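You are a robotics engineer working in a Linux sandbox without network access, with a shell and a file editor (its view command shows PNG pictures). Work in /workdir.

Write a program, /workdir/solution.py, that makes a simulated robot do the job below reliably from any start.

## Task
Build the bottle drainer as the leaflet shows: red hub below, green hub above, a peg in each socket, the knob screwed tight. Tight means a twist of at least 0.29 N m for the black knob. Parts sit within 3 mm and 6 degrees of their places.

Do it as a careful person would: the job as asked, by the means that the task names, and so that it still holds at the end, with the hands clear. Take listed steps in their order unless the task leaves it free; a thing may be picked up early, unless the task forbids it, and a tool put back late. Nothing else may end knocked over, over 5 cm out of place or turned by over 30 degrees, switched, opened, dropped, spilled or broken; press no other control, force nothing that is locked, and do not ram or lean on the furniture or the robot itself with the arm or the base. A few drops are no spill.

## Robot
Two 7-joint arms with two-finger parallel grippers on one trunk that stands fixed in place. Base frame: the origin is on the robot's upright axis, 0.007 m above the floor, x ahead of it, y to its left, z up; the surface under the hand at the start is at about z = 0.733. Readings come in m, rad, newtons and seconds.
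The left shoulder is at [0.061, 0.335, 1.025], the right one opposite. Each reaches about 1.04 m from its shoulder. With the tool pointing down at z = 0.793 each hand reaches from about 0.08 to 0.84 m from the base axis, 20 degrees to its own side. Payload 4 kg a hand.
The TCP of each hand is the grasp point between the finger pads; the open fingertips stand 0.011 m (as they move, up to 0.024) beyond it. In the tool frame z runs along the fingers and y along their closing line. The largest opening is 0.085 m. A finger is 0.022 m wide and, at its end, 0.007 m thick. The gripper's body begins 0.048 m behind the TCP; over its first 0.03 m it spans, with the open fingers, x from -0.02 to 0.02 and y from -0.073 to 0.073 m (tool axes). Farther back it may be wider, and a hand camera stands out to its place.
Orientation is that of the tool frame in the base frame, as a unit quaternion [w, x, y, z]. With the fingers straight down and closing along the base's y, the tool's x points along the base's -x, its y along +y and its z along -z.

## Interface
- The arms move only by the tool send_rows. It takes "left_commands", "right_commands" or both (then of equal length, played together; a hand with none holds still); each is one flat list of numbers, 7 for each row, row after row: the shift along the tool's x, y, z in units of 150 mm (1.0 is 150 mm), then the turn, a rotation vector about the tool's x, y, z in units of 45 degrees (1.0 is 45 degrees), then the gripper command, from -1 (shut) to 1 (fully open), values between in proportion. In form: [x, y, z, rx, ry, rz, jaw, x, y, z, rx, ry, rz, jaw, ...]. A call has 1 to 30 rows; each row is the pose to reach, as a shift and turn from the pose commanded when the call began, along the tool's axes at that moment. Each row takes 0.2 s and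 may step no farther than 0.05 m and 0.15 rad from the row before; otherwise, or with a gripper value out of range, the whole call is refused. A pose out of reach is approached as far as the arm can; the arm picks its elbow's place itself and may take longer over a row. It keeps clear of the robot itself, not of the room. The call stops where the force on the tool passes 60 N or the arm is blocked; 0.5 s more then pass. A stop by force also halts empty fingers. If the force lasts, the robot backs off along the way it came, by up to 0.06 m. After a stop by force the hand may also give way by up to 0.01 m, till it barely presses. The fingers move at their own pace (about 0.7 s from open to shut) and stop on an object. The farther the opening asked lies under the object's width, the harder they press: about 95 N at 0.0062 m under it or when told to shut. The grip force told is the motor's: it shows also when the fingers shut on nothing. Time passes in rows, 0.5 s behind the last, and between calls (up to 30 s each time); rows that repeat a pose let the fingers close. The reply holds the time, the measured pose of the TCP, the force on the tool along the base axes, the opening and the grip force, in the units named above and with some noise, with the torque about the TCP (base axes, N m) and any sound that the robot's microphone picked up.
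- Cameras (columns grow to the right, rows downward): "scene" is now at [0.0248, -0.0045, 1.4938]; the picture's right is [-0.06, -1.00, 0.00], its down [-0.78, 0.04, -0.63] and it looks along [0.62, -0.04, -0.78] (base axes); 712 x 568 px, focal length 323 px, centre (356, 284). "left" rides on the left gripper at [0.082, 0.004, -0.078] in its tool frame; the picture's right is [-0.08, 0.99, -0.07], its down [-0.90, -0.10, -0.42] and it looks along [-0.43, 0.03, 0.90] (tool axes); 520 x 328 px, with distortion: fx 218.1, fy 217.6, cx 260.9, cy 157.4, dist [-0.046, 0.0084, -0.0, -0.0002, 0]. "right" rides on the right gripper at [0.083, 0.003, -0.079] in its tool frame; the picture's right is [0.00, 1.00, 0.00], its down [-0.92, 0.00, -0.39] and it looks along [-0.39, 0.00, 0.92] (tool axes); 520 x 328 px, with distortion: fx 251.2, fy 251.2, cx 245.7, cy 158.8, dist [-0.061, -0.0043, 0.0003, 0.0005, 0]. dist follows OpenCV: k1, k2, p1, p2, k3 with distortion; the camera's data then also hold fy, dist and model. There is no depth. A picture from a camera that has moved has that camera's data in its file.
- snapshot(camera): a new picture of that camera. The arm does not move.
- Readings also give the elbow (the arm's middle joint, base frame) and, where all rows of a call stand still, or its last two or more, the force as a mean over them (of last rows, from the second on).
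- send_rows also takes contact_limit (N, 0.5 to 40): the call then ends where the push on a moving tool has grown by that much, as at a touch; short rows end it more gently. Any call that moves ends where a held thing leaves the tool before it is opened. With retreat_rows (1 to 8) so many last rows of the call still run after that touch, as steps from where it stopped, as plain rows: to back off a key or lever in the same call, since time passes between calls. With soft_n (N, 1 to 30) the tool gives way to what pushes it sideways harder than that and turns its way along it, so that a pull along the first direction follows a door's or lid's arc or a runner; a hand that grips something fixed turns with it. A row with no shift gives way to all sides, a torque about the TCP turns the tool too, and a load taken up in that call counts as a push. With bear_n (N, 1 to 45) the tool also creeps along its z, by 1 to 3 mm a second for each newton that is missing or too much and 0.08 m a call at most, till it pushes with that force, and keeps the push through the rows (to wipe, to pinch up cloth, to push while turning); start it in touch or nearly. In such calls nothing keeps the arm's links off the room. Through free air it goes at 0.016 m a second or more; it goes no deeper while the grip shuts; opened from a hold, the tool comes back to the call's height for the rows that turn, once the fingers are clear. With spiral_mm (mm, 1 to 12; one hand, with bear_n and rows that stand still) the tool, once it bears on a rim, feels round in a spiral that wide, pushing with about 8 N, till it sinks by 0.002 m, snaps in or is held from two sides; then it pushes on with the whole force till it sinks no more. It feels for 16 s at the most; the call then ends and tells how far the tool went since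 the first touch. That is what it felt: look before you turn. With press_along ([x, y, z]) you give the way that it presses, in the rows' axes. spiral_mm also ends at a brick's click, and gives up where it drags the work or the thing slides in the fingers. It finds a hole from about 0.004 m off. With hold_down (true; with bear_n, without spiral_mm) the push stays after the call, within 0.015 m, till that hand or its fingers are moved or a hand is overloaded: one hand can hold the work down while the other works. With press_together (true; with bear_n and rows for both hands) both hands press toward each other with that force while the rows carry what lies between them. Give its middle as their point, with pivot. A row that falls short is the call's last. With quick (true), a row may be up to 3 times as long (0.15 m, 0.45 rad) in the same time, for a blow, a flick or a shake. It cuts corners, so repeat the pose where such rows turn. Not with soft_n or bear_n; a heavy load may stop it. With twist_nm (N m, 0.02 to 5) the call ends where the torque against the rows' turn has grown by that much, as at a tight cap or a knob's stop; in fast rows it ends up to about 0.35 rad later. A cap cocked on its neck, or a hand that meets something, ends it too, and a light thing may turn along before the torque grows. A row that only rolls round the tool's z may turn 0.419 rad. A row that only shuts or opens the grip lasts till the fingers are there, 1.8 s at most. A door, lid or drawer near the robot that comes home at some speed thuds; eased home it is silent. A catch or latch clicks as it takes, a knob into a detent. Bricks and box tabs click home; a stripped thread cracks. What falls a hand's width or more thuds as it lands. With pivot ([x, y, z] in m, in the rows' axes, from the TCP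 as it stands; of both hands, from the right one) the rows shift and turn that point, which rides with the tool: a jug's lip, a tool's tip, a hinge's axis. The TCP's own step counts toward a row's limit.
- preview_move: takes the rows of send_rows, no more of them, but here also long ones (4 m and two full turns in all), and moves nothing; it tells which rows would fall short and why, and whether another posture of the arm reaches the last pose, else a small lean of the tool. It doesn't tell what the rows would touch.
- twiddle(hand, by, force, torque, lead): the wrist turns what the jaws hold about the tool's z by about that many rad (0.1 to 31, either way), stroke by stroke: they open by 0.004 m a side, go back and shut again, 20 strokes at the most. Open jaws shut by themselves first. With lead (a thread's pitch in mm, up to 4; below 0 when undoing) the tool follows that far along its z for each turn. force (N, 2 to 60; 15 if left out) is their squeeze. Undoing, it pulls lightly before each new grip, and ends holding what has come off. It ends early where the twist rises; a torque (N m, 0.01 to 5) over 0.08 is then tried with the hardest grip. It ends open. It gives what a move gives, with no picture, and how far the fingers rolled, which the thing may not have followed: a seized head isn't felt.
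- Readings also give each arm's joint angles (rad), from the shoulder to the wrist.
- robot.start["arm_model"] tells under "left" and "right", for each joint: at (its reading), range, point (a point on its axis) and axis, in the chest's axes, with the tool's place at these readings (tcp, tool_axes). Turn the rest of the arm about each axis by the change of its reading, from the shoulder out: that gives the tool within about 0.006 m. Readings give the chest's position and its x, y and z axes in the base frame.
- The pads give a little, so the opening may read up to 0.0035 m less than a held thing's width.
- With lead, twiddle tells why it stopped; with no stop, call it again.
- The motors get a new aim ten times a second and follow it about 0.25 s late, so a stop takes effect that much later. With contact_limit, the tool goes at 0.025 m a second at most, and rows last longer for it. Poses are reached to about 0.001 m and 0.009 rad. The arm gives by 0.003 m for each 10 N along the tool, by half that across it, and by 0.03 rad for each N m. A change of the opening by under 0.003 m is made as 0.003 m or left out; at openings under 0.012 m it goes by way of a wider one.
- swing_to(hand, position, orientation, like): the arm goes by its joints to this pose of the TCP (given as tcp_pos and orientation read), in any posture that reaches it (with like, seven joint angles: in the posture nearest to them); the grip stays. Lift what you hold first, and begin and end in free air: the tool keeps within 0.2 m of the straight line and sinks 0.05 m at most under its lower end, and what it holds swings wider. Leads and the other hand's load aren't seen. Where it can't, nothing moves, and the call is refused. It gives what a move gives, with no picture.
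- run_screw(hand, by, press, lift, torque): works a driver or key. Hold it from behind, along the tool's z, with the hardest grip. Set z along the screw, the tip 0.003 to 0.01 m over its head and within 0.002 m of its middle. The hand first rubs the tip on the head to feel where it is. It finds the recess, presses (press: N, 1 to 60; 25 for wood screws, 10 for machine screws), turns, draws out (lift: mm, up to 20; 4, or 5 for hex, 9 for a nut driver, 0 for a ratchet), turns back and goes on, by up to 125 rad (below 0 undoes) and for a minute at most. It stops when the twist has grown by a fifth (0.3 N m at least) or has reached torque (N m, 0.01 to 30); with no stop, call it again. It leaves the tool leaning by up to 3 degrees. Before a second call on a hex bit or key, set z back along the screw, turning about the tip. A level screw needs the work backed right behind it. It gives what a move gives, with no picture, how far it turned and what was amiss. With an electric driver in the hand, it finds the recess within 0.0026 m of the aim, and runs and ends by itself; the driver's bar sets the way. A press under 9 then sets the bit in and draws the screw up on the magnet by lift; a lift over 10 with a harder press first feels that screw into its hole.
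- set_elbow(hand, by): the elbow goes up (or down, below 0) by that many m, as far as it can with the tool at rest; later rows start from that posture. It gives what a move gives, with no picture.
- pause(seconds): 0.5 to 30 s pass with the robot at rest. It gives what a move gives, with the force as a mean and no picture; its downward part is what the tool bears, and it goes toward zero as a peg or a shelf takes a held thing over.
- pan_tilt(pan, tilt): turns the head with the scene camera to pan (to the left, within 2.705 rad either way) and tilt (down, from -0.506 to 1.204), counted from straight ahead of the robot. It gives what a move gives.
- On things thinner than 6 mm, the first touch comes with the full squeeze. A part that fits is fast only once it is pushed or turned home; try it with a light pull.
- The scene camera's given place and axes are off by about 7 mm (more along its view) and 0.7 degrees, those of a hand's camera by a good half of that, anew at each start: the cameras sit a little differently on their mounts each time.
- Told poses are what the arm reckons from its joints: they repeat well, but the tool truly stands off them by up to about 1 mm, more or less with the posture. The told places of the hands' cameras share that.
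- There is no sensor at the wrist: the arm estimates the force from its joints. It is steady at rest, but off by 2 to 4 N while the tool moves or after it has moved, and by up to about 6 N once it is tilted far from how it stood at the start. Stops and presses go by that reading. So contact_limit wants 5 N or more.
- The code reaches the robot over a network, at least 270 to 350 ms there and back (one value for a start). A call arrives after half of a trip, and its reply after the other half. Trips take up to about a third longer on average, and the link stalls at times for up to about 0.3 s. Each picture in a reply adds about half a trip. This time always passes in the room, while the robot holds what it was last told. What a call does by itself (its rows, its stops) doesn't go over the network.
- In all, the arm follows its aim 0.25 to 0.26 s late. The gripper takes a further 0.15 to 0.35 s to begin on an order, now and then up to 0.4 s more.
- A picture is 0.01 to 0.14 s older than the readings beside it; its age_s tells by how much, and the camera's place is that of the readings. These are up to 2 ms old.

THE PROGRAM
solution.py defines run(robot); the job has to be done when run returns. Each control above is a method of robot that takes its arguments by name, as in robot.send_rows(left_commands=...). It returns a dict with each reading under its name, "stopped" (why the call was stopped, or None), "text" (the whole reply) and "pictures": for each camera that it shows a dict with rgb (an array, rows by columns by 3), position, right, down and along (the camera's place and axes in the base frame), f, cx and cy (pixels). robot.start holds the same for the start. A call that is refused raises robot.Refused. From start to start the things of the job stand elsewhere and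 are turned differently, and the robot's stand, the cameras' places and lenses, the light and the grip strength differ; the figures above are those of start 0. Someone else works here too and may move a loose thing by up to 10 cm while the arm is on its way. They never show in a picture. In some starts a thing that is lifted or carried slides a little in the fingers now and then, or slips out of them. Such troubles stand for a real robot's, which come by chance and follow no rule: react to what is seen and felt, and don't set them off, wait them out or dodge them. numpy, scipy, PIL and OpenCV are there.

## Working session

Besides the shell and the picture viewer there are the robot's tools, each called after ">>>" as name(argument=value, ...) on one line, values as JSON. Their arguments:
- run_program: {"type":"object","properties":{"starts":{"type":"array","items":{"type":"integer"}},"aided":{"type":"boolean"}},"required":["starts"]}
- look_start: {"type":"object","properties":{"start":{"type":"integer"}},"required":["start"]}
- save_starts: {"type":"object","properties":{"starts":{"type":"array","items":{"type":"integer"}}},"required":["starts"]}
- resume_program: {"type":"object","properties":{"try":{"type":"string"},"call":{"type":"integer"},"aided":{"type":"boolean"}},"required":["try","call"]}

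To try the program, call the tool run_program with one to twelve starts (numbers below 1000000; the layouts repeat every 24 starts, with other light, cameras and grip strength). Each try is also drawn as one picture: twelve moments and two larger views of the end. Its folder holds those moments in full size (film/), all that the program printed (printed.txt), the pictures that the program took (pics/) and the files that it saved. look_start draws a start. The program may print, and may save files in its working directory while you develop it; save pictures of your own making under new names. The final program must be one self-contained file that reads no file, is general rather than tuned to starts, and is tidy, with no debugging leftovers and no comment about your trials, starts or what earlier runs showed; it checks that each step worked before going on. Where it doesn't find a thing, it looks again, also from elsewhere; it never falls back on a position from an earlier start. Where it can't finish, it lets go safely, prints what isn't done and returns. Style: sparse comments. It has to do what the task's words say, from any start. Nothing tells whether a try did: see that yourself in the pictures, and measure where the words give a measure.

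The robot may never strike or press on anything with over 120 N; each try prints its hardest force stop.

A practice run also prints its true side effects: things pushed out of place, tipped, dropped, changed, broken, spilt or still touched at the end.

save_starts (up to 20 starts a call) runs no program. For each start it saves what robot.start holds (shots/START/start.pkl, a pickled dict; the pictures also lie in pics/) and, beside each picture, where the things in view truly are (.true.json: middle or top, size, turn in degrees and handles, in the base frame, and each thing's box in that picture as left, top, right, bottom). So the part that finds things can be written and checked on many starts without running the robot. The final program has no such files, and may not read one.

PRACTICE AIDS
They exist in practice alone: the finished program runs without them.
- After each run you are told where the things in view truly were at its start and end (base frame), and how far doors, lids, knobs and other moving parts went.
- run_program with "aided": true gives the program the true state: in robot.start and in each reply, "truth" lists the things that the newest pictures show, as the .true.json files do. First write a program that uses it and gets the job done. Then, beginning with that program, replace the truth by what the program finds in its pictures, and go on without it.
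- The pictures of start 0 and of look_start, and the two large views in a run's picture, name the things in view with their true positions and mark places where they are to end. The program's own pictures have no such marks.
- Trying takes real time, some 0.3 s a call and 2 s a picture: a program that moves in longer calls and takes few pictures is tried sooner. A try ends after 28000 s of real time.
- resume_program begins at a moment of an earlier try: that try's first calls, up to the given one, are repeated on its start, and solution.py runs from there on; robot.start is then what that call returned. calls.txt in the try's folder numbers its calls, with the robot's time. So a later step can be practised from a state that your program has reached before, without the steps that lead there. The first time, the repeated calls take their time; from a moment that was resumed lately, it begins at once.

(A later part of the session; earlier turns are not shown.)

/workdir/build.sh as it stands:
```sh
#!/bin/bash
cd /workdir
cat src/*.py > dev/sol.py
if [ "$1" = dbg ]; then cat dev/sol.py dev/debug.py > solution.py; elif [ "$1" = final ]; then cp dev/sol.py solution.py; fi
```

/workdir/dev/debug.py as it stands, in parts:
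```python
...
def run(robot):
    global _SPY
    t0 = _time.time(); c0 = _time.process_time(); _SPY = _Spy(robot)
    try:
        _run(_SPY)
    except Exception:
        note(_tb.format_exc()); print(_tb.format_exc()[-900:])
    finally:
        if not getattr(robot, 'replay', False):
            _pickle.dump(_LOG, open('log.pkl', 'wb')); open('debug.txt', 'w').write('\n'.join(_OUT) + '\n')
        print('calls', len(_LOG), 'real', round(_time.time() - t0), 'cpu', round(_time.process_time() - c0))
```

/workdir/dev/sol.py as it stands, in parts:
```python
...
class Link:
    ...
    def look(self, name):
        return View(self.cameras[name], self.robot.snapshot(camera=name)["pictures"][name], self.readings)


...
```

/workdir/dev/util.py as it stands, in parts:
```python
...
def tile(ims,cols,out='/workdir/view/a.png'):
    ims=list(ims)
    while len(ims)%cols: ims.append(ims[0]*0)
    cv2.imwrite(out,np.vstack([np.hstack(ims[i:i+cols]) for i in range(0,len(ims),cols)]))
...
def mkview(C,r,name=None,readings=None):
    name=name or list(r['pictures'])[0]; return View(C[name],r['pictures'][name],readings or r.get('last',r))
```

>>> run_program(starts=[1,6], aided=true)

```text
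start 1: the program ran to its end; ended at 71 s after 34 calls; force stops 0; side effects: none; picture: runs/009_start1/film.png
truly, at the start (base frame, m): drainer base middle [0.681, -0.007, 0.839], turned -45.0 degrees; white peg middle [0.566, 0.248, 0.804], turned 18.0 degrees; white peg middle [0.617, 0.245, 0.804], turned -72.0 degrees; white peg middle [0.668, 0.242, 0.804], turned -10.0 degrees; white peg middle [0.563, 0.2, 0.804], turned 89.0 degrees; white peg middle [0.614, 0.197, 0.804], turned 154.0 degrees; white peg middle [0.665, 0.194, 0.804], turned 93.0 degrees; red hub middle [0.459, 0.239, 0.775], turned -115.0 degrees; white peg middle [0.597, -0.221, 0.804], turned -53.0 degrees; white peg middle [0.648, -0.219, 0.804], turned -14.0 degrees; white peg middle [0.698, -0.217, 0.804], turned 75.0 degrees; white peg middle [0.599, -0.27, 0.804], turned -80.0 degrees; white peg middle [0.65, -0.268, 0.804], turned 22.0 degrees; white peg middle [0.701, -0.265, 0.804], turned -92.0 degrees; green hub middle [0.456, -0.083, 0.775], turned 173.0 degrees; black knob middle [0.602, -0.343, 0.749], turned -84.0 degrees
truly, at the end (base frame, m): drainer base middle [0.681, -0.007, 0.839], turned -45.0 degrees; white peg middle [0.566, 0.248, 0.804], turned 18.0 degrees; white peg middle [0.617, 0.245, 0.804], turned -72.0 degrees; white peg middle [0.668, 0.242, 0.804], turned -10.0 degrees; white peg middle [0.563, 0.2, 0.804], turned 89.0 degrees; white peg middle [0.614, 0.197, 0.804], turned 154.0 degrees; white peg middle [0.665, 0.194, 0.804], turned 93.0 degrees; red hub middle [0.459, 0.239, 0.775], turned -115.0 degrees; white peg middle [0.597, -0.221, 0.804], turned -53.0 degrees; white peg middle [0.648, -0.219, 0.804], turned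 -14.0 degrees; white peg middle [0.698, -0.217, 0.804], turned 75.0 degrees; white peg middle [0.599, -0.27, 0.804], turned -80.0 degrees; white peg middle [0.65, -0.268, 0.804], turned 22.0 degrees; white peg middle [0.701, -0.265, 0.804], turned -92.0 degrees; green hub middle [0.456, -0.083, 0.775], turned 173.0 degrees; black knob middle [0.602, -0.343, 0.749], turned -84.0 degrees
calls 35 real 37 cpu 1

start 6: the program ran to its end; ended at 71 s after 36 calls; force stops 0; side effects: none; picture: runs/009_start6/film.png
truly, at the start (base frame, m): drainer base middle [0.541, -0.138, 0.844], turned -90.0 degrees; white peg middle [0.645, 0.033, 0.81], turned 100.0 degrees; white peg middle [0.694, 0.028, 0.81], turned 178.0 degrees; white peg middle [0.743, 0.023, 0.81], turned -166.0 degrees; white peg middle [0.64, -0.014, 0.81], turned 85.0 degrees; white peg middle [0.689, -0.019, 0.81], turned -130.0 degrees; white peg middle [0.738, -0.024, 0.81], turned -159.0 degrees; red hub middle [0.448, -0.371, 0.782], turned -43.0 degrees; white peg middle [0.585, -0.356, 0.81], turned 55.0 degrees; white peg middle [0.633, -0.369, 0.81], turned 102.0 degrees; white peg middle [0.68, -0.381, 0.81], turned -134.0 degrees; white peg middle [0.573, -0.402, 0.81], turned -27.0 degrees; white peg middle [0.621, -0.414, 0.81], turned 78.0 degrees; white peg middle [0.668, -0.427, 0.81], turned -174.0 degrees; green hub middle [0.456, 0.036, 0.782], turned -125.0 degrees; black knob middle [0.374, -0.469, 0.757], turned 90.0 degrees
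truly, at the end (base frame, m): drainer base middle [0.541, -0.138, 0.844], turned -90.0 degrees; white peg middle [0.645, 0.033, 0.81], turned 100.0 degrees; white peg middle [0.694, 0.028, 0.81], turned 178.0 degrees; white peg middle [0.743, 0.023, 0.81], turned -166.0 degrees; white peg middle [0.64, -0.014, 0.81], turned 85.0 degrees; white peg middle [0.689, -0.019, 0.81], turned -130.0 degrees; white peg middle [0.738, -0.024, 0.81], turned -159.0 degrees; red hub middle [0.448, -0.371, 0.782], turned -43.0 degrees; white peg middle [0.585, -0.356, 0.81], turned 55.0 degrees; white peg middle [0.633, -0.369, 0.81], turned 102.0 degrees; white peg middle [0.68, -0.381, 0.81], turned -134.0 degrees; white peg middle [0.573, -0.402, 0.81], turned -27.0 degrees; white peg middle [0.621, -0.414, 0.81], turned 78.0 degrees; white peg middle [0.668, -0.427, 0.81], turned -174.0 degrees; green hub middle [0.456, 0.036, 0.782], turned -125.0 degrees; black knob middle [0.374, -0.469, 0.757], turned 90.0 degrees
calls 37 real 35 cpu 1
```

```bash
cd /workdir; cut -c1-250 runs/009_start6/debug.txt | grep -v snapshot | head -30; cd dev; cat > v1.py <<'E'
from util import *
L=pickle.load(open(f'../runs/{sys.argv[1]}/log.pkl','rb'))
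ims=[]; sel=[int(x) for x in sys.argv[2:]]
for i,(n,kw,r) in enumerate(L):
    if n=='snapshot' and (not sel or i in sel):
        im=cv2.resize(np.ascontiguousarray(np.asarray(r['pictures'][kw['camera']]['rgb'],np.uint8)[...,::-1]),(520,328)); cv2.putText(im,str(i),(5,20),0,.6,(0,255,255),2); ims.append(im)
tile(ims[:12],min(3,len(ims)))
E
python v1.py 009_start6
```

```text
cut: runs/009_start6/debug.txt: No such file or directory
Traceback (most recent call last):
  File "/workdir/dev/v1.py", line 2, in <module>
    L=pickle.load(open(f'../runs/{sys.argv[1]}/log.pkl','rb'))
                  ~~~~^^^^^^^^^^^^^^^^^^^^^^^^^^^^^^^^^^^^^^^
FileNotFoundError: [Errno 2] No such file or directory: '../runs/009_start6/log.pkl'
```

View /workdir/view/a.png

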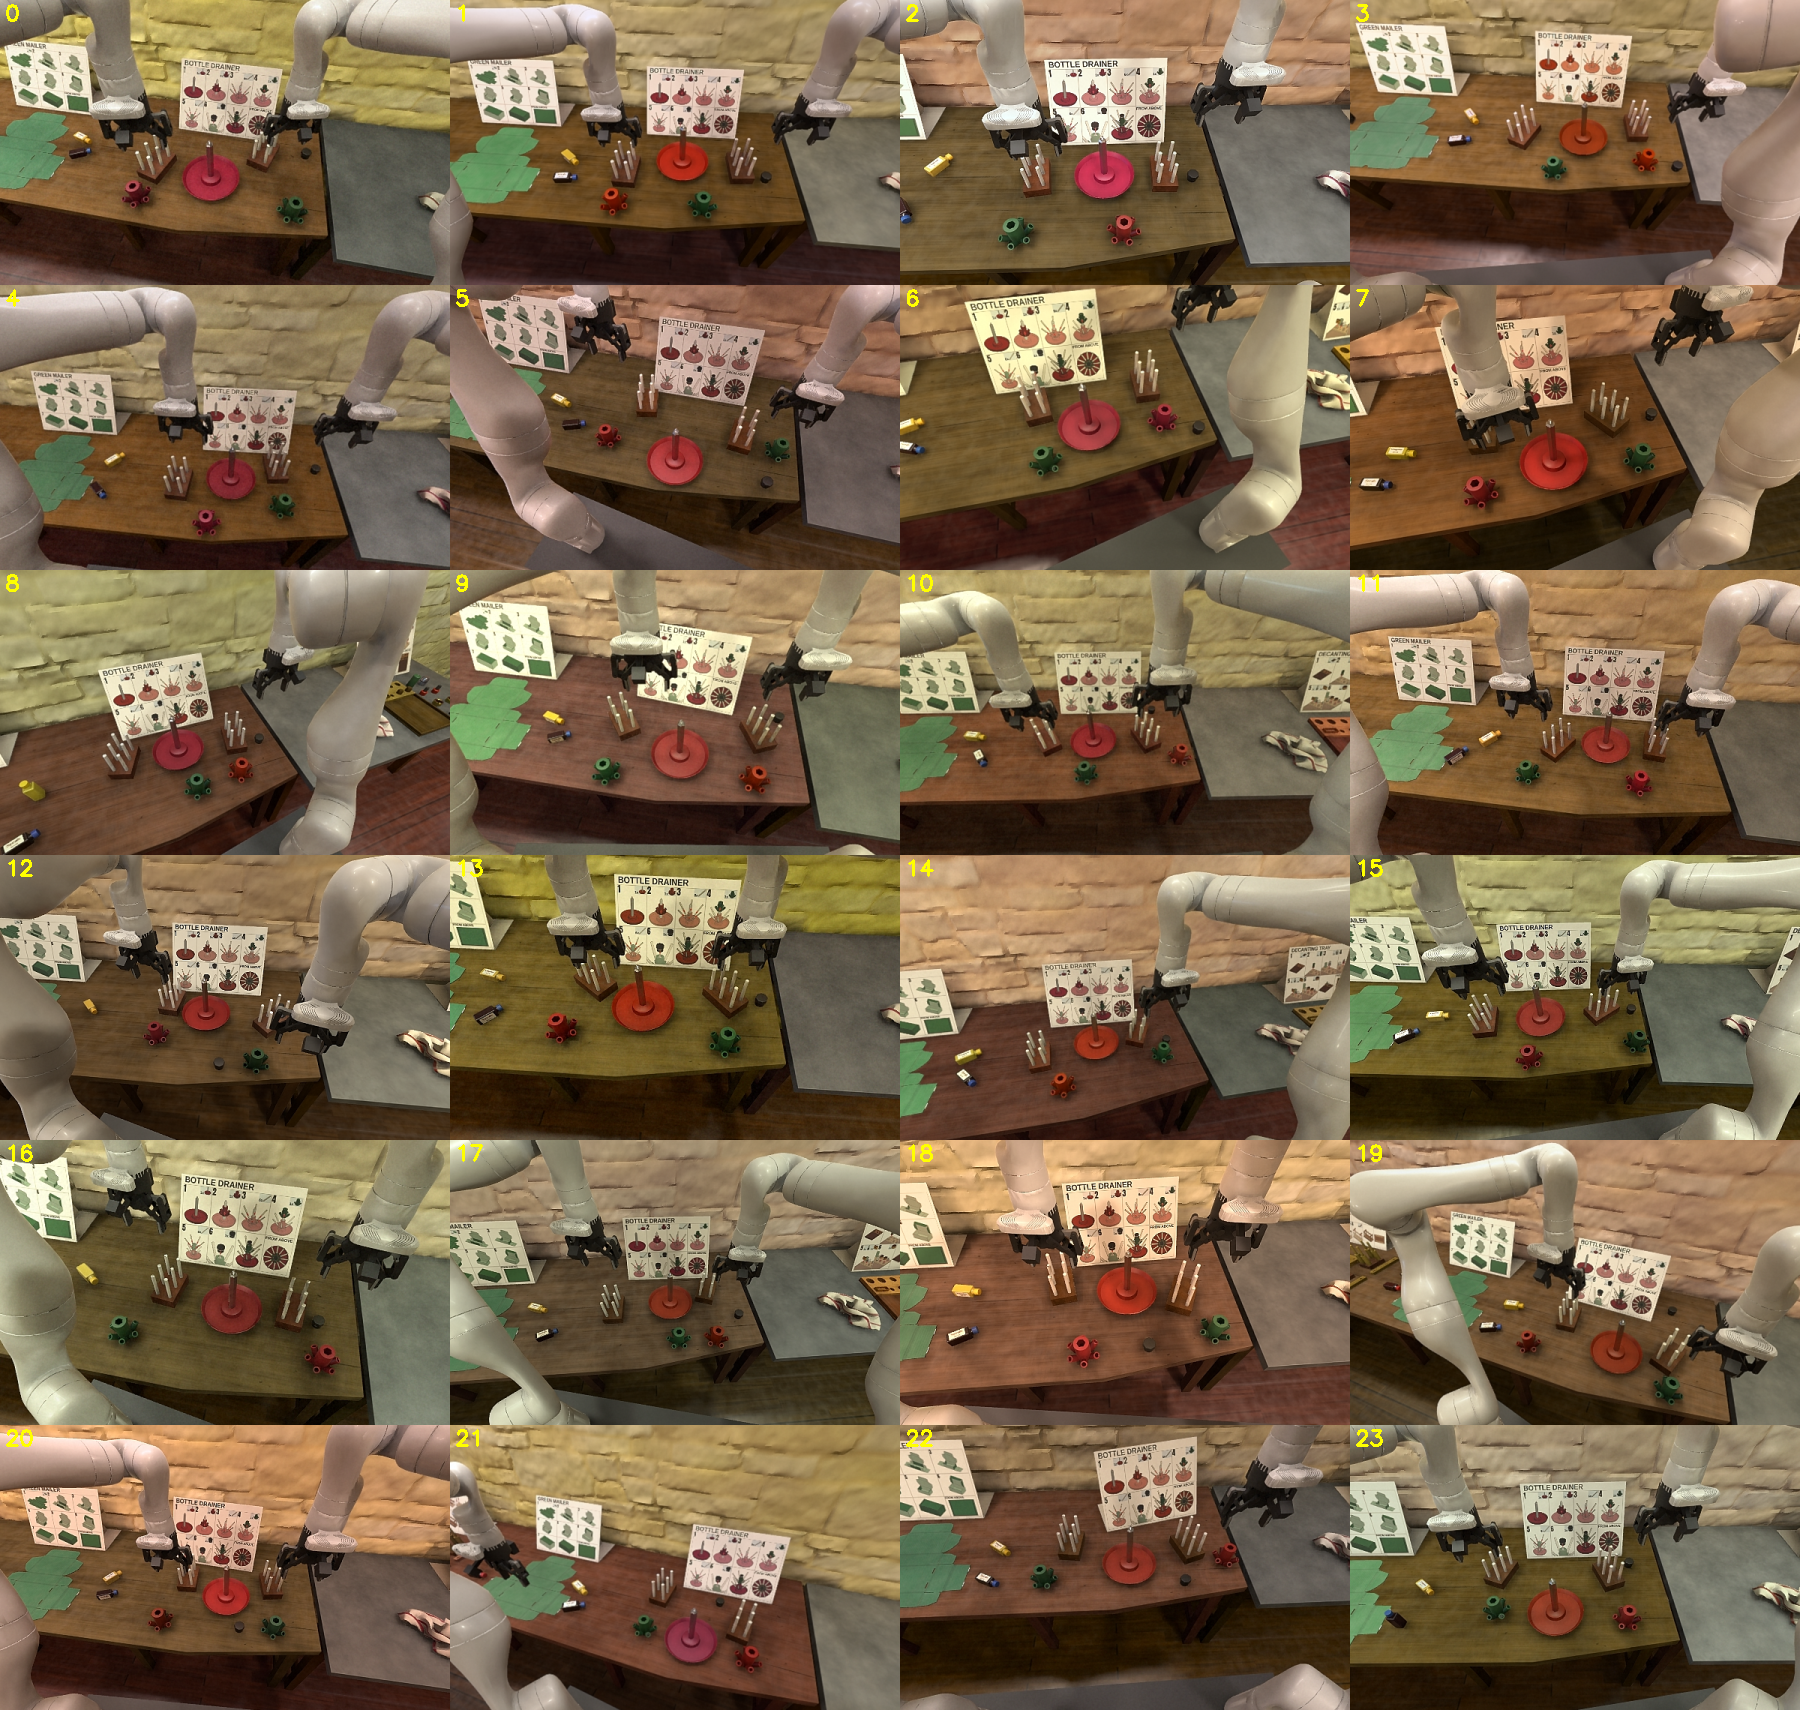

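```bash
cd /workdir; ls -la runs/009_start6 runs/009_start1 runs/006_start0; ls runs/009_start6/pics | head -8; cat runs/009_start6/printed.txt; cut -c1-200 runs/009_start6/calls.txt | head; ls; grep -n "pickle.dump" runs/006_start0/solution.py
```

```text
runs/006_start0:
total 39500
drwxr-xr-x 4 agent agent     4096 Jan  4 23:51 .
drwxr-xr-x 9 agent agent     4096 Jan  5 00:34 ..
-rw-r--r-- 1 agent agent     2393 Jan  1  1970 calls.txt
drwxr-xr-x 2 agent agent     4096 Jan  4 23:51 film
-rw-r--r-- 1 agent agent  1579652 Jan  1  1970 film.png
-rw-r--r-- 1 agent agent 38824640 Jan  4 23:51 log.pkl
drwxr-xr-x 2 agent agent     4096 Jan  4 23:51 pics
-rw-r--r-- 1 agent agent    12184 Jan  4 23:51 printed.txt
-rw-r--r-- 1 agent agent     4839 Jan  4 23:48 solution.py

runs/009_start1:
total 1504
drwxr-xr-x 4 agent agent    4096 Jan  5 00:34 .
drwxr-xr-x 9 agent agent    4096 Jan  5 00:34 ..
-rw-r--r-- 1 agent agent     694 Jan  1  1970 calls.txt
drwxr-xr-x 2 agent agent    4096 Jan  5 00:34 film
-rw-r--r-- 1 agent agent 1457631 Jan  1  1970 film.png
drwxr-xr-x 2 agent agent    4096 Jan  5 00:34 pics
-rw-r--r-- 1 agent agent      23 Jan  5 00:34 printed.txt
-rw-r--r-- 1 agent agent   53628 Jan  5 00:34 solution.py

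runs/009_start6:
total 1508
drwxr-xr-x 4 agent agent    4096 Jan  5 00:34 .
drwxr-xr-x 9 agent agent    4096 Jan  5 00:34 ..
-rw-r--r-- 1 agent agent     733 Jan  1  1970 calls.txt
drwxr-xr-x 2 agent agent    4096 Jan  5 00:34 film
-rw-r--r-- 1 agent agent 1459273 Jan  1  1970 film.png
drwxr-xr-x 2 agent agent    4096 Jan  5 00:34 pics
-rw-r--r-- 1 agent agent      23 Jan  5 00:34 printed.txt
-rw-r--r-- 1 agent agent   53628 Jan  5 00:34 solution.py
000_left.json
000_left.png
000_right.json
000_right.png
000_scene.json
000_scene.png
009_scene.json
009_scene.png
calls 37 real 35 cpu 1
1 0.2 s preview_move
2 4.8 s send_rows
3 9.4 s send_rows
4 9.8 s preview_move
5 14.4 s send_rows
6 19.3 s send_rows
7 19.6 s snapshot
8 20.7 s preview_move
9 26.4 s send_rows
10 26.7 s snapshot
build.sh
dev
explore0.pkl
mk.py
pics
runs
shots
solution.py
src
start0
view
64:    pickle.dump(a.log,open('log.pkl','wb'))
```

```bash
cd /workdir; sed -i "s/if not getattr(robot, 'replay', False):/if not globals().get('REPLAY'):/" dev/debug.py; ./build.sh dbg; rm -rf runs/009*/pics
```

```text
(no output)
```

>>> run_program(starts=[1,6,9,14,19,23], aided=true)

```text
start 1: the program ran to its end; ended at 69 s after 34 calls; force stops 0; side effects: none; picture: runs/010_start1/film.png
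truly, at the start (base frame, m): drainer base middle [0.681, -0.007, 0.839], turned -45.0 degrees; white peg middle [0.566, 0.248, 0.804], turned 18.0 degrees; white peg middle [0.617, 0.245, 0.804], turned -72.0 degrees; white peg middle [0.668, 0.242, 0.804], turned -10.0 degrees; white peg middle [0.563, 0.2, 0.804], turned 89.0 degrees; white peg middle [0.614, 0.197, 0.804], turned 154.0 degrees; white peg middle [0.665, 0.194, 0.804], turned 93.0 degrees; red hub middle [0.459, 0.239, 0.775], turned -115.0 degrees; white peg middle [0.597, -0.221, 0.804], turned -53.0 degrees; white peg middle [0.648, -0.219, 0.804], turned -14.0 degrees; white peg middle [0.698, -0.217, 0.804], turned 75.0 degrees; white peg middle [0.599, -0.27, 0.804], turned -80.0 degrees; white peg middle [0.65, -0.268, 0.804], turned 22.0 degrees; white peg middle [0.701, -0.265, 0.804], turned -92.0 degrees; green hub middle [0.456, -0.083, 0.775], turned 173.0 degrees; black knob middle [0.602, -0.343, 0.749], turned -84.0 degrees
truly, at the end (base frame, m): drainer base middle [0.681, -0.007, 0.839], turned -45.0 degrees; white peg middle [0.566, 0.248, 0.804], turned 18.0 degrees; white peg middle [0.617, 0.245, 0.804], turned -72.0 degrees; white peg middle [0.668, 0.242, 0.804], turned -10.0 degrees; white peg middle [0.563, 0.2, 0.804], turned 89.0 degrees; white peg middle [0.614, 0.197, 0.804], turned 154.0 degrees; white peg middle [0.665, 0.194, 0.804], turned 93.0 degrees; red hub middle [0.459, 0.239, 0.775], turned -115.0 degrees; white peg middle [0.597, -0.221, 0.804], turned -53.0 degrees; white peg middle [0.648, -0.219, 0.804], turned -14.0 degrees; white peg middle [0.698, -0.217, 0.804], turned 75.0 degrees; white peg middle [0.599, -0.27, 0.804], turned -80.0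 degrees; white peg middle [0.65, -0.268, 0.804], turned 22.0 degrees; white peg middle [0.701, -0.265, 0.804], turned -92.0 degrees; green hub middle [0.456, -0.083, 0.775], turned 173.0 degrees; black knob middle [0.602, -0.343, 0.749], turned -84.0 degrees
calls 35 real 43 cpu 1

start 6: the program ran to its end; ended at 73 s after 36 calls; force stops 0; side effects: none; picture: runs/010_start6/film.png
truly, at the start (base frame, m): drainer base middle [0.541, -0.138, 0.844], turned -90.0 degrees; white peg middle [0.645, 0.033, 0.81], turned 100.0 degrees; white peg middle [0.694, 0.028, 0.81], turned 178.0 degrees; white peg middle [0.743, 0.023, 0.81], turned -166.0 degrees; white peg middle [0.64, -0.014, 0.81], turned 85.0 degrees; white peg middle [0.689, -0.019, 0.81], turned -130.0 degrees; white peg middle [0.738, -0.024, 0.81], turned -159.0 degrees; red hub middle [0.448, -0.371, 0.782], turned -43.0 degrees; white peg middle [0.585, -0.356, 0.81], turned 55.0 degrees; white peg middle [0.633, -0.369, 0.81], turned 102.0 degrees; white peg middle [0.68, -0.381, 0.81], turned -134.0 degrees; white peg middle [0.573, -0.402, 0.81], turned -27.0 degrees; white peg middle [0.621, -0.414, 0.81], turned 78.0 degrees; white peg middle [0.668, -0.427, 0.81], turned -174.0 degrees; green hub middle [0.456, 0.036, 0.782], turned -125.0 degrees; black knob middle [0.374, -0.469, 0.757], turned 90.0 degrees
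truly, at the end (base frame, m): drainer base middle [0.541, -0.138, 0.844], turned -90.0 degrees; white peg middle [0.645, 0.033, 0.81], turned 100.0 degrees; white peg middle [0.694, 0.028, 0.81], turned 178.0 degrees; white peg middle [0.743, 0.023, 0.81], turned -166.0 degrees; white peg middle [0.64, -0.014, 0.81], turned 85.0 degrees; white peg middle [0.689, -0.019, 0.81], turned -130.0 degrees; white peg middle [0.738, -0.024, 0.81], turned -159.0 degrees; red hub middle [0.448, -0.371, 0.782], turned -43.0 degrees; white peg middle [0.585, -0.356, 0.81], turned 55.0 degrees; white peg middle [0.633, -0.369, 0.81], turned 102.0 degrees; white peg middle [0.68, -0.381, 0.81], turned -134.0 degrees; white peg middle [0.573, -0.402, 0.81], turned -27.0 degrees; white peg middle [0.621, -0.414, 0.81], turned 78.0 degrees; white peg middle [0.668, -0.427, 0.81], turned -174.0 degrees; green hub middle [0.456, 0.036, 0.782], turned -125.0 degrees; black knob middle [0.374, -0.469, 0.757], turned 90.0 degrees
calls 37 real 45 cpu 1

start 9: the program ran to its end; ended at 66 s after 34 calls; force stops 0; side effects: none; picture: runs/010_start9/film.png
truly, at the start (base frame, m): drainer base middle [0.47, -0.026, 0.847], turned -160.0 degrees; white peg middle [0.554, 0.193, 0.813], turned 93.0 degrees; white peg middle [0.597, 0.215, 0.813], turned 3.0 degrees; white peg middle [0.64, 0.238, 0.813], turned 136.0 degrees; white peg middle [0.576, 0.152, 0.813], turned -118.0 degrees; white peg middle [0.619, 0.174, 0.813], turned 44.0 degrees; white peg middle [0.662, 0.197, 0.813], turned 42.0 degrees; red hub middle [0.362, -0.274, 0.786], turned -40.0 degrees; white peg middle [0.5, -0.315, 0.813], turned 78.0 degrees; white peg middle [0.547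, -0.302, 0.813], turned 107.0 degrees; white peg middle [0.593, -0.289, 0.813], turned 105.0 degrees; white peg middle [0.512, -0.36, 0.813], turned 42.0 degrees; white peg middle [0.559, -0.347, 0.813], turned 90.0 degrees; white peg middle [0.605, -0.334, 0.813], turned -102.0 degrees; green hub middle [0.386, 0.225, 0.786], turned -26.0 degrees; black knob middle [0.64, -0.428, 0.762], turned 169.0 degrees
truly, at the end (base frame, m): drainer base middle [0.47, -0.026, 0.847], turned -160.0 degrees; white peg middle [0.554, 0.193, 0.813], turned 93.0 degrees; white peg middle [0.597, 0.215, 0.813], turned 3.0 degrees; white peg middle [0.64, 0.238, 0.813], turned 136.0 degrees; white peg middle [0.576, 0.152, 0.813], turned -118.0 degrees; white peg middle [0.619, 0.174, 0.813], turned 44.0 degrees; white peg middle [0.662, 0.197, 0.813], turned 42.0 degrees; red hub middle [0.362, -0.274, 0.786], turned -40.0 degrees; white peg middle [0.5, -0.315, 0.813], turned 78.0 degrees; white peg middle [0.547, -0.302, 0.813], turned 107.0 degrees; white peg middle [0.593, -0.289, 0.813], turned 105.0 degrees; white peg middle [0.512, -0.36, 0.813], turned 42.0 degrees; white peg middle [0.559, -0.347, 0.813], turned 90.0 degrees; white peg middle [0.605, -0.334, 0.813], turned -102.0 degrees; green hub middle [0.386, 0.225, 0.786], turned -26.0 degrees; black knob middle [0.64, -0.428, 0.762], turned 169.0 degrees
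calls 35 real 43 cpu 1

start 14: the program ran to its end; ended at 71 s after 35 calls; force stops 0; side effects: none; picture: runs/010_start14/film.png
truly, at the start (base frame, m): drainer base middle [0.682, -0.075, 0.843], turned -2.0 degrees; white peg middle [0.608, 0.191, 0.811], turned -115.0 degrees; white peg middle [0.654, 0.192, 0.811], turned 134.0 degrees; white peg middle [0.701, 0.192, 0.811], turned -37.0 degrees; white peg middle [0.608, 0.146, 0.811], turned -103.0 degrees; white peg middle [0.655, 0.147, 0.811], turned 117.0 degrees; white peg middle [0.701, 0.147, 0.811], turned -65.0 degrees; red hub middle [0.487, 0.083, 0.785], turned -118.0 degrees; white peg middle [0.655, -0.227, 0.811], turned 65.0 degrees; white peg middle [0.695, -0.25, 0.811], turned -38.0 degrees; white peg middle [0.736, -0.273, 0.811], turned 142.0 degrees; white peg middle [0.633, -0.266, 0.811], turned 113.0 degrees; white peg middle [0.673, -0.289, 0.811], turned 75.0 degrees; white peg middle [0.714, -0.312, 0.811], turned -155.0 degrees; green hub middle [0.538, -0.336, 0.785], turned 77.0 degrees; black knob middle [0.617, -0.388, 0.761], turned 172.0 degrees
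truly, at the end (base frame, m): drainer base middle [0.682, -0.075, 0.843], turned -2.0 degrees; white peg middle [0.608, 0.191, 0.811], turned -115.0 degrees; white peg middle [0.654, 0.192, 0.811], turned 134.0 degrees; white peg middle [0.701, 0.192, 0.811], turned -37.0 degrees; white peg middle [0.608, 0.146, 0.811], turned -103.0 degrees; white peg middle [0.655, 0.147, 0.811], turned 117.0 degrees; white peg middle [0.701, 0.147, 0.811], turned -65.0 degrees; red hub middle [0.487, 0.083, 0.785], turned -118.0 degrees; white peg middle [0.655, -0.227, 0.811], turned 65.0 degrees; white peg middle [0.695, -0.25, 0.811], turned -38.0 degrees; white peg middle [0.736, -0.273, 0.811], turned 142.0 degrees; white peg middle [0.633, -0.266, 0.811], turned 113.0 degrees; white peg middle [0.673, -0.289, 0.811], turned 75.0 degrees; white peg middle [0.714, -0.312, 0.811], turned -155.0 degrees; green hub middle [0.538, -0.336, 0.785], turned 77.0 degrees; black knob middle [0.617, -0.388, 0.761], turned 172.0 degrees
calls 36 real 44 cpu 1

start 19: the program ran to its end; ended at 79 s after 58 calls; force stops 0; side effects: none; picture: runs/010_start19/film.png
truly, at the start (base frame, m): drainer base middle [0.558, 0.168, 0.84], turned -150.0 degrees; white peg middle [0.559, 0.434, 0.806], turned -153.0 degrees; white peg middle [0.605, 0.448, 0.806], turned 70.0 degrees; white peg middle [0.651, 0.461, 0.806], turned 6.0 degrees; white peg middle [0.572, 0.39, 0.806], turned -91.0 degrees; white peg middle [0.618, 0.403, 0.806], turned 124.0 degrees; white peg middle [0.664, 0.417, 0.806], turned -13.0 degrees; red hub middle [0.396, 0.484, 0.78], turned -111.0 degrees; white peg middle [0.6, 0.015, 0.806], turned -77.0 degrees; white peg middle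 [0.646, 0.005, 0.806], turned -115.0 degrees; white peg middle [0.693, -0.006, 0.806], turned -110.0 degrees; white peg middle [0.589, -0.029, 0.806], turned 142.0 degrees; white peg middle [0.636, -0.04, 0.806], turned 152.0 degrees; white peg middle [0.683, -0.051, 0.806], turned -93.0 degrees; green hub middle [0.495, -0.053, 0.78], turned -2.0 degrees; black knob middle [0.908, 0.034, 0.755], turned 150.0 degrees
truly, at the end (base frame, m): drainer base middle [0.558, 0.168, 0.84], turned -150.0 degrees; white peg middle [0.559, 0.434, 0.806], turned -153.0 degrees; white peg middle [0.605, 0.448, 0.806], turned 70.0 degrees; white peg middle [0.651, 0.461, 0.806], turned 6.0 degrees; white peg middle [0.572, 0.39, 0.806], turned -91.0 degrees; white peg middle [0.618, 0.403, 0.806], turned 124.0 degrees; white peg middle [0.664, 0.417, 0.806], turned -13.0 degrees; red hub middle [0.396, 0.484, 0.78], turned -111.0 degrees; white peg middle [0.6, 0.015, 0.806], turned -77.0 degrees; white peg middle [0.646, 0.005, 0.806], turned -115.0 degrees; white peg middle [0.693, -0.006, 0.806], turned -110.0 degrees; white peg middle [0.589, -0.029, 0.806], turned 142.0 degrees; white peg middle [0.636, -0.04, 0.806], turned 152.0 degrees; white peg middle [0.683, -0.051, 0.806], turned -93.0 degrees; green hub middle [0.495, -0.053, 0.78], turned -2.0 degrees; black knob middle [0.908, 0.034, 0.755], turned 150.0 degrees
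route failed 0.40463223257513015
route failed 0.40463223257513015
route failed 0.40463223257513015
route failed 0.41628139593485236
route failed 0.41628139593485236
route failed 0.41628139593485236
route failed 0.42068753363127465
route failed 0.42068753363127465
route failed 0.42068753363127465
route failed 0.40440113615379775
route failed 0.40440113615379775
route failed 0.40440113615379775
route failed 0.4076674843900304
route failed 0.4076674843900304
route failed 0.4076674843900304
route failed 0.4126657198210544
route failed 0.4126657198210544
route failed 0.4126657198210544
route failed 0.24446140468890873
route failed 0.24446140468890873
route failed 0.24446140468890873
route failed 0.30137565901753594
route failed 0.30137565901753594
route failed 0.30137565901753594
calls 59 real 53 cpu 1

start 23: the program ran to its end; ended at 67 s after 34 calls; force stops 0; side effects: none; picture: runs/010_start23/film.png
truly, at the start (base frame, m): drainer base middle [0.501, -0.02, 0.835], turned 71.0 degrees; white peg middle [0.692, 0.223, 0.802], turned -4.0 degrees; white peg middle [0.734, 0.2, 0.802], turned -42.0 degrees; white peg middle [0.775, 0.177, 0.802], turned -141.0 degrees; white peg middle [0.67, 0.184, 0.802], turned 41.0 degrees; white peg middle [0.711, 0.161, 0.802], turned 109.0 degrees; white peg middle [0.753, 0.137, 0.802], turned -88.0 degrees; red hub middle [0.425, -0.265, 0.775], turned 137.0 degrees; white peg middle [0.592, -0.238, 0.802], turned -57.0 degrees; white peg middle [0.638, -0.228, 0.802], turned -49.0 degrees; white peg middle [0.684, -0.218, 0.802], turned -74.0 degrees; white peg middle [0.601, -0.283, 0.802], turned 78.0 degrees; white peg middle [0.648, -0.273, 0.802], turned -81.0 degrees; white peg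 middle [0.694, -0.263, 0.802], turned -176.0 degrees; green hub middle [0.534, 0.191, 0.775], turned -122.0 degrees; black knob middle [0.696, -0.354, 0.751], turned 117.0 degrees
truly, at the end (base frame, m): drainer base middle [0.501, -0.02, 0.835], turned 71.0 degrees; white peg middle [0.692, 0.223, 0.802], turned -4.0 degrees; white peg middle [0.734, 0.2, 0.802], turned -42.0 degrees; white peg middle [0.775, 0.177, 0.802], turned -141.0 degrees; white peg middle [0.67, 0.184, 0.802], turned 41.0 degrees; white peg middle [0.711, 0.161, 0.802], turned 109.0 degrees; white peg middle [0.753, 0.137, 0.802], turned -88.0 degrees; red hub middle [0.425, -0.265, 0.775], turned 137.0 degrees; white peg middle [0.592, -0.238, 0.802], turned -57.0 degrees; white peg middle [0.638, -0.228, 0.802], turned -49.0 degrees; white peg middle [0.684, -0.218, 0.802], turned -74.0 degrees; white peg middle [0.601, -0.283, 0.802], turned 78.0 degrees; white peg middle [0.648, -0.273, 0.802], turned -81.0 degrees; white peg middle [0.694, -0.263, 0.802], turned -176.0 degrees; green hub middle [0.534, 0.191, 0.775], turned -122.0 degrees; black knob middle [0.696, -0.354, 0.751], turned 117.0 degrees
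calls 35 real 44 cpu 1
```

```bash
cd /workdir; grep -B2 -m2 "fall short" runs/010_start19/debug.txt | cut -c1-600; grep send_rows runs/010_start19/debug.txt | sed 's/ F .* q / q /' | cut -c1-160; cd dev; python v1.py 010_start6
```

```text
  #10 send_rows {'left_commands': 26} t 26.1 p [0.527, 0.4234, 0.9875] F [1.6, -1.0, 0.4] T [0.46, 0.11, -0.25] w 0.0853 0.1 q [2.0, -1.0, 2.0, 1.3, 0.1, 1.4, 0.5] 
  #11 snapshot {'camera': 'left'} 
  #12 preview_move {'left_commands': 11} ['left hand would fall short: row 11 (row 11: joint 1 at its end (1 is at the shoulder); short by 0.026 m and 0.122 rad; another posture of the arm reaches the last pose)']
  #13 preview_move {'left_commands': 11} ['left hand would fall short: row 11 (row 11: joint 1 at its end (1 is at the shoulder); short by 0.026 m and 0.122 rad; another posture of the arm reaches the last pose)']
  #2 send_rows {'left_commands': 27} t 6.5 p [0.2799, 0.7696, 1.0844] q [1.4, -0.9, 1.5, 1.2, 0.9, 1.8, 2.5] 
  #4 send_rows {'right_commands': 22} t 13.0 p [0.2792, -0.7707, 1.0842] q [-1.3, 0.5, -0.3, 1.2, 0.1, 1.5, 3.1] 
  #7 send_rows {'left_commands': 19} t 19.0 p [0.4388, 0.2083, 1.022] q [2.6, -0.4, 1.5, 2.1, 1.1, 1.3, 2.0] 
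  #10 send_rows {'left_commands': 26} t 26.1 p [0.527, 0.4234, 0.9875] q [2.0, -1.0, 2.0, 1.3, 0.1, 1.4, 0.5] 
  #31 send_rows {'left_commands': 14} t 36.9 p [0.4639, 0.2097, 1.0334] q [2.7, -0.4, 1.9, 1.8, 0.8, 1.4, 0.7] 
  #40 send_rows {'left_commands': 21} t 44.9 p [0.5356, 0.1554, 0.9911] q [2.8, -0.6, 2.4, 1.5, 0.2, 1.1, -1.5] 
  #43 send_rows {'left_commands': 23} t 51.2 p [0.2795, 0.7709, 1.0845] q [1.4, -1.0, 1.3, 1.2, 1.0, 2.0, 2.4] 
  #45 send_rows {'right_commands': 23} t 57.2 p [0.4803, 0.034, 1.0359] q [0.1, 0.5, -0.9, 1.5, 0.5, 1.0, 2.0] 
  #48 send_rows {'right_commands': 24} t 63.7 p [0.5466, -0.0642, 1.0046] q [0.0, 0.5, -0.3, 1.4, -0.4, 1.1, -0.1] 
  #51 send_rows {'right_commands': 13} t 68.2 p [0.4399, 0.1369, 1.0171] q [1.1, 0.7, -0.2, 1.0, 0.7, 1.5, 0.1] 
  #54 send_rows {'right_commands': 7} t 71.4 p [0.5422, 0.1038, 0.9687] q [0.4, 0.8, -0.4, 1.0, 0.1, 1.2, 0.3] 
  #57 send_rows {'right_commands': 24} t 78.0 p [0.2795, -0.7704, 1.084] q [-1.6, 0.6, -1.1, 1.1, 0.6, 1.7, 2.7] 
```

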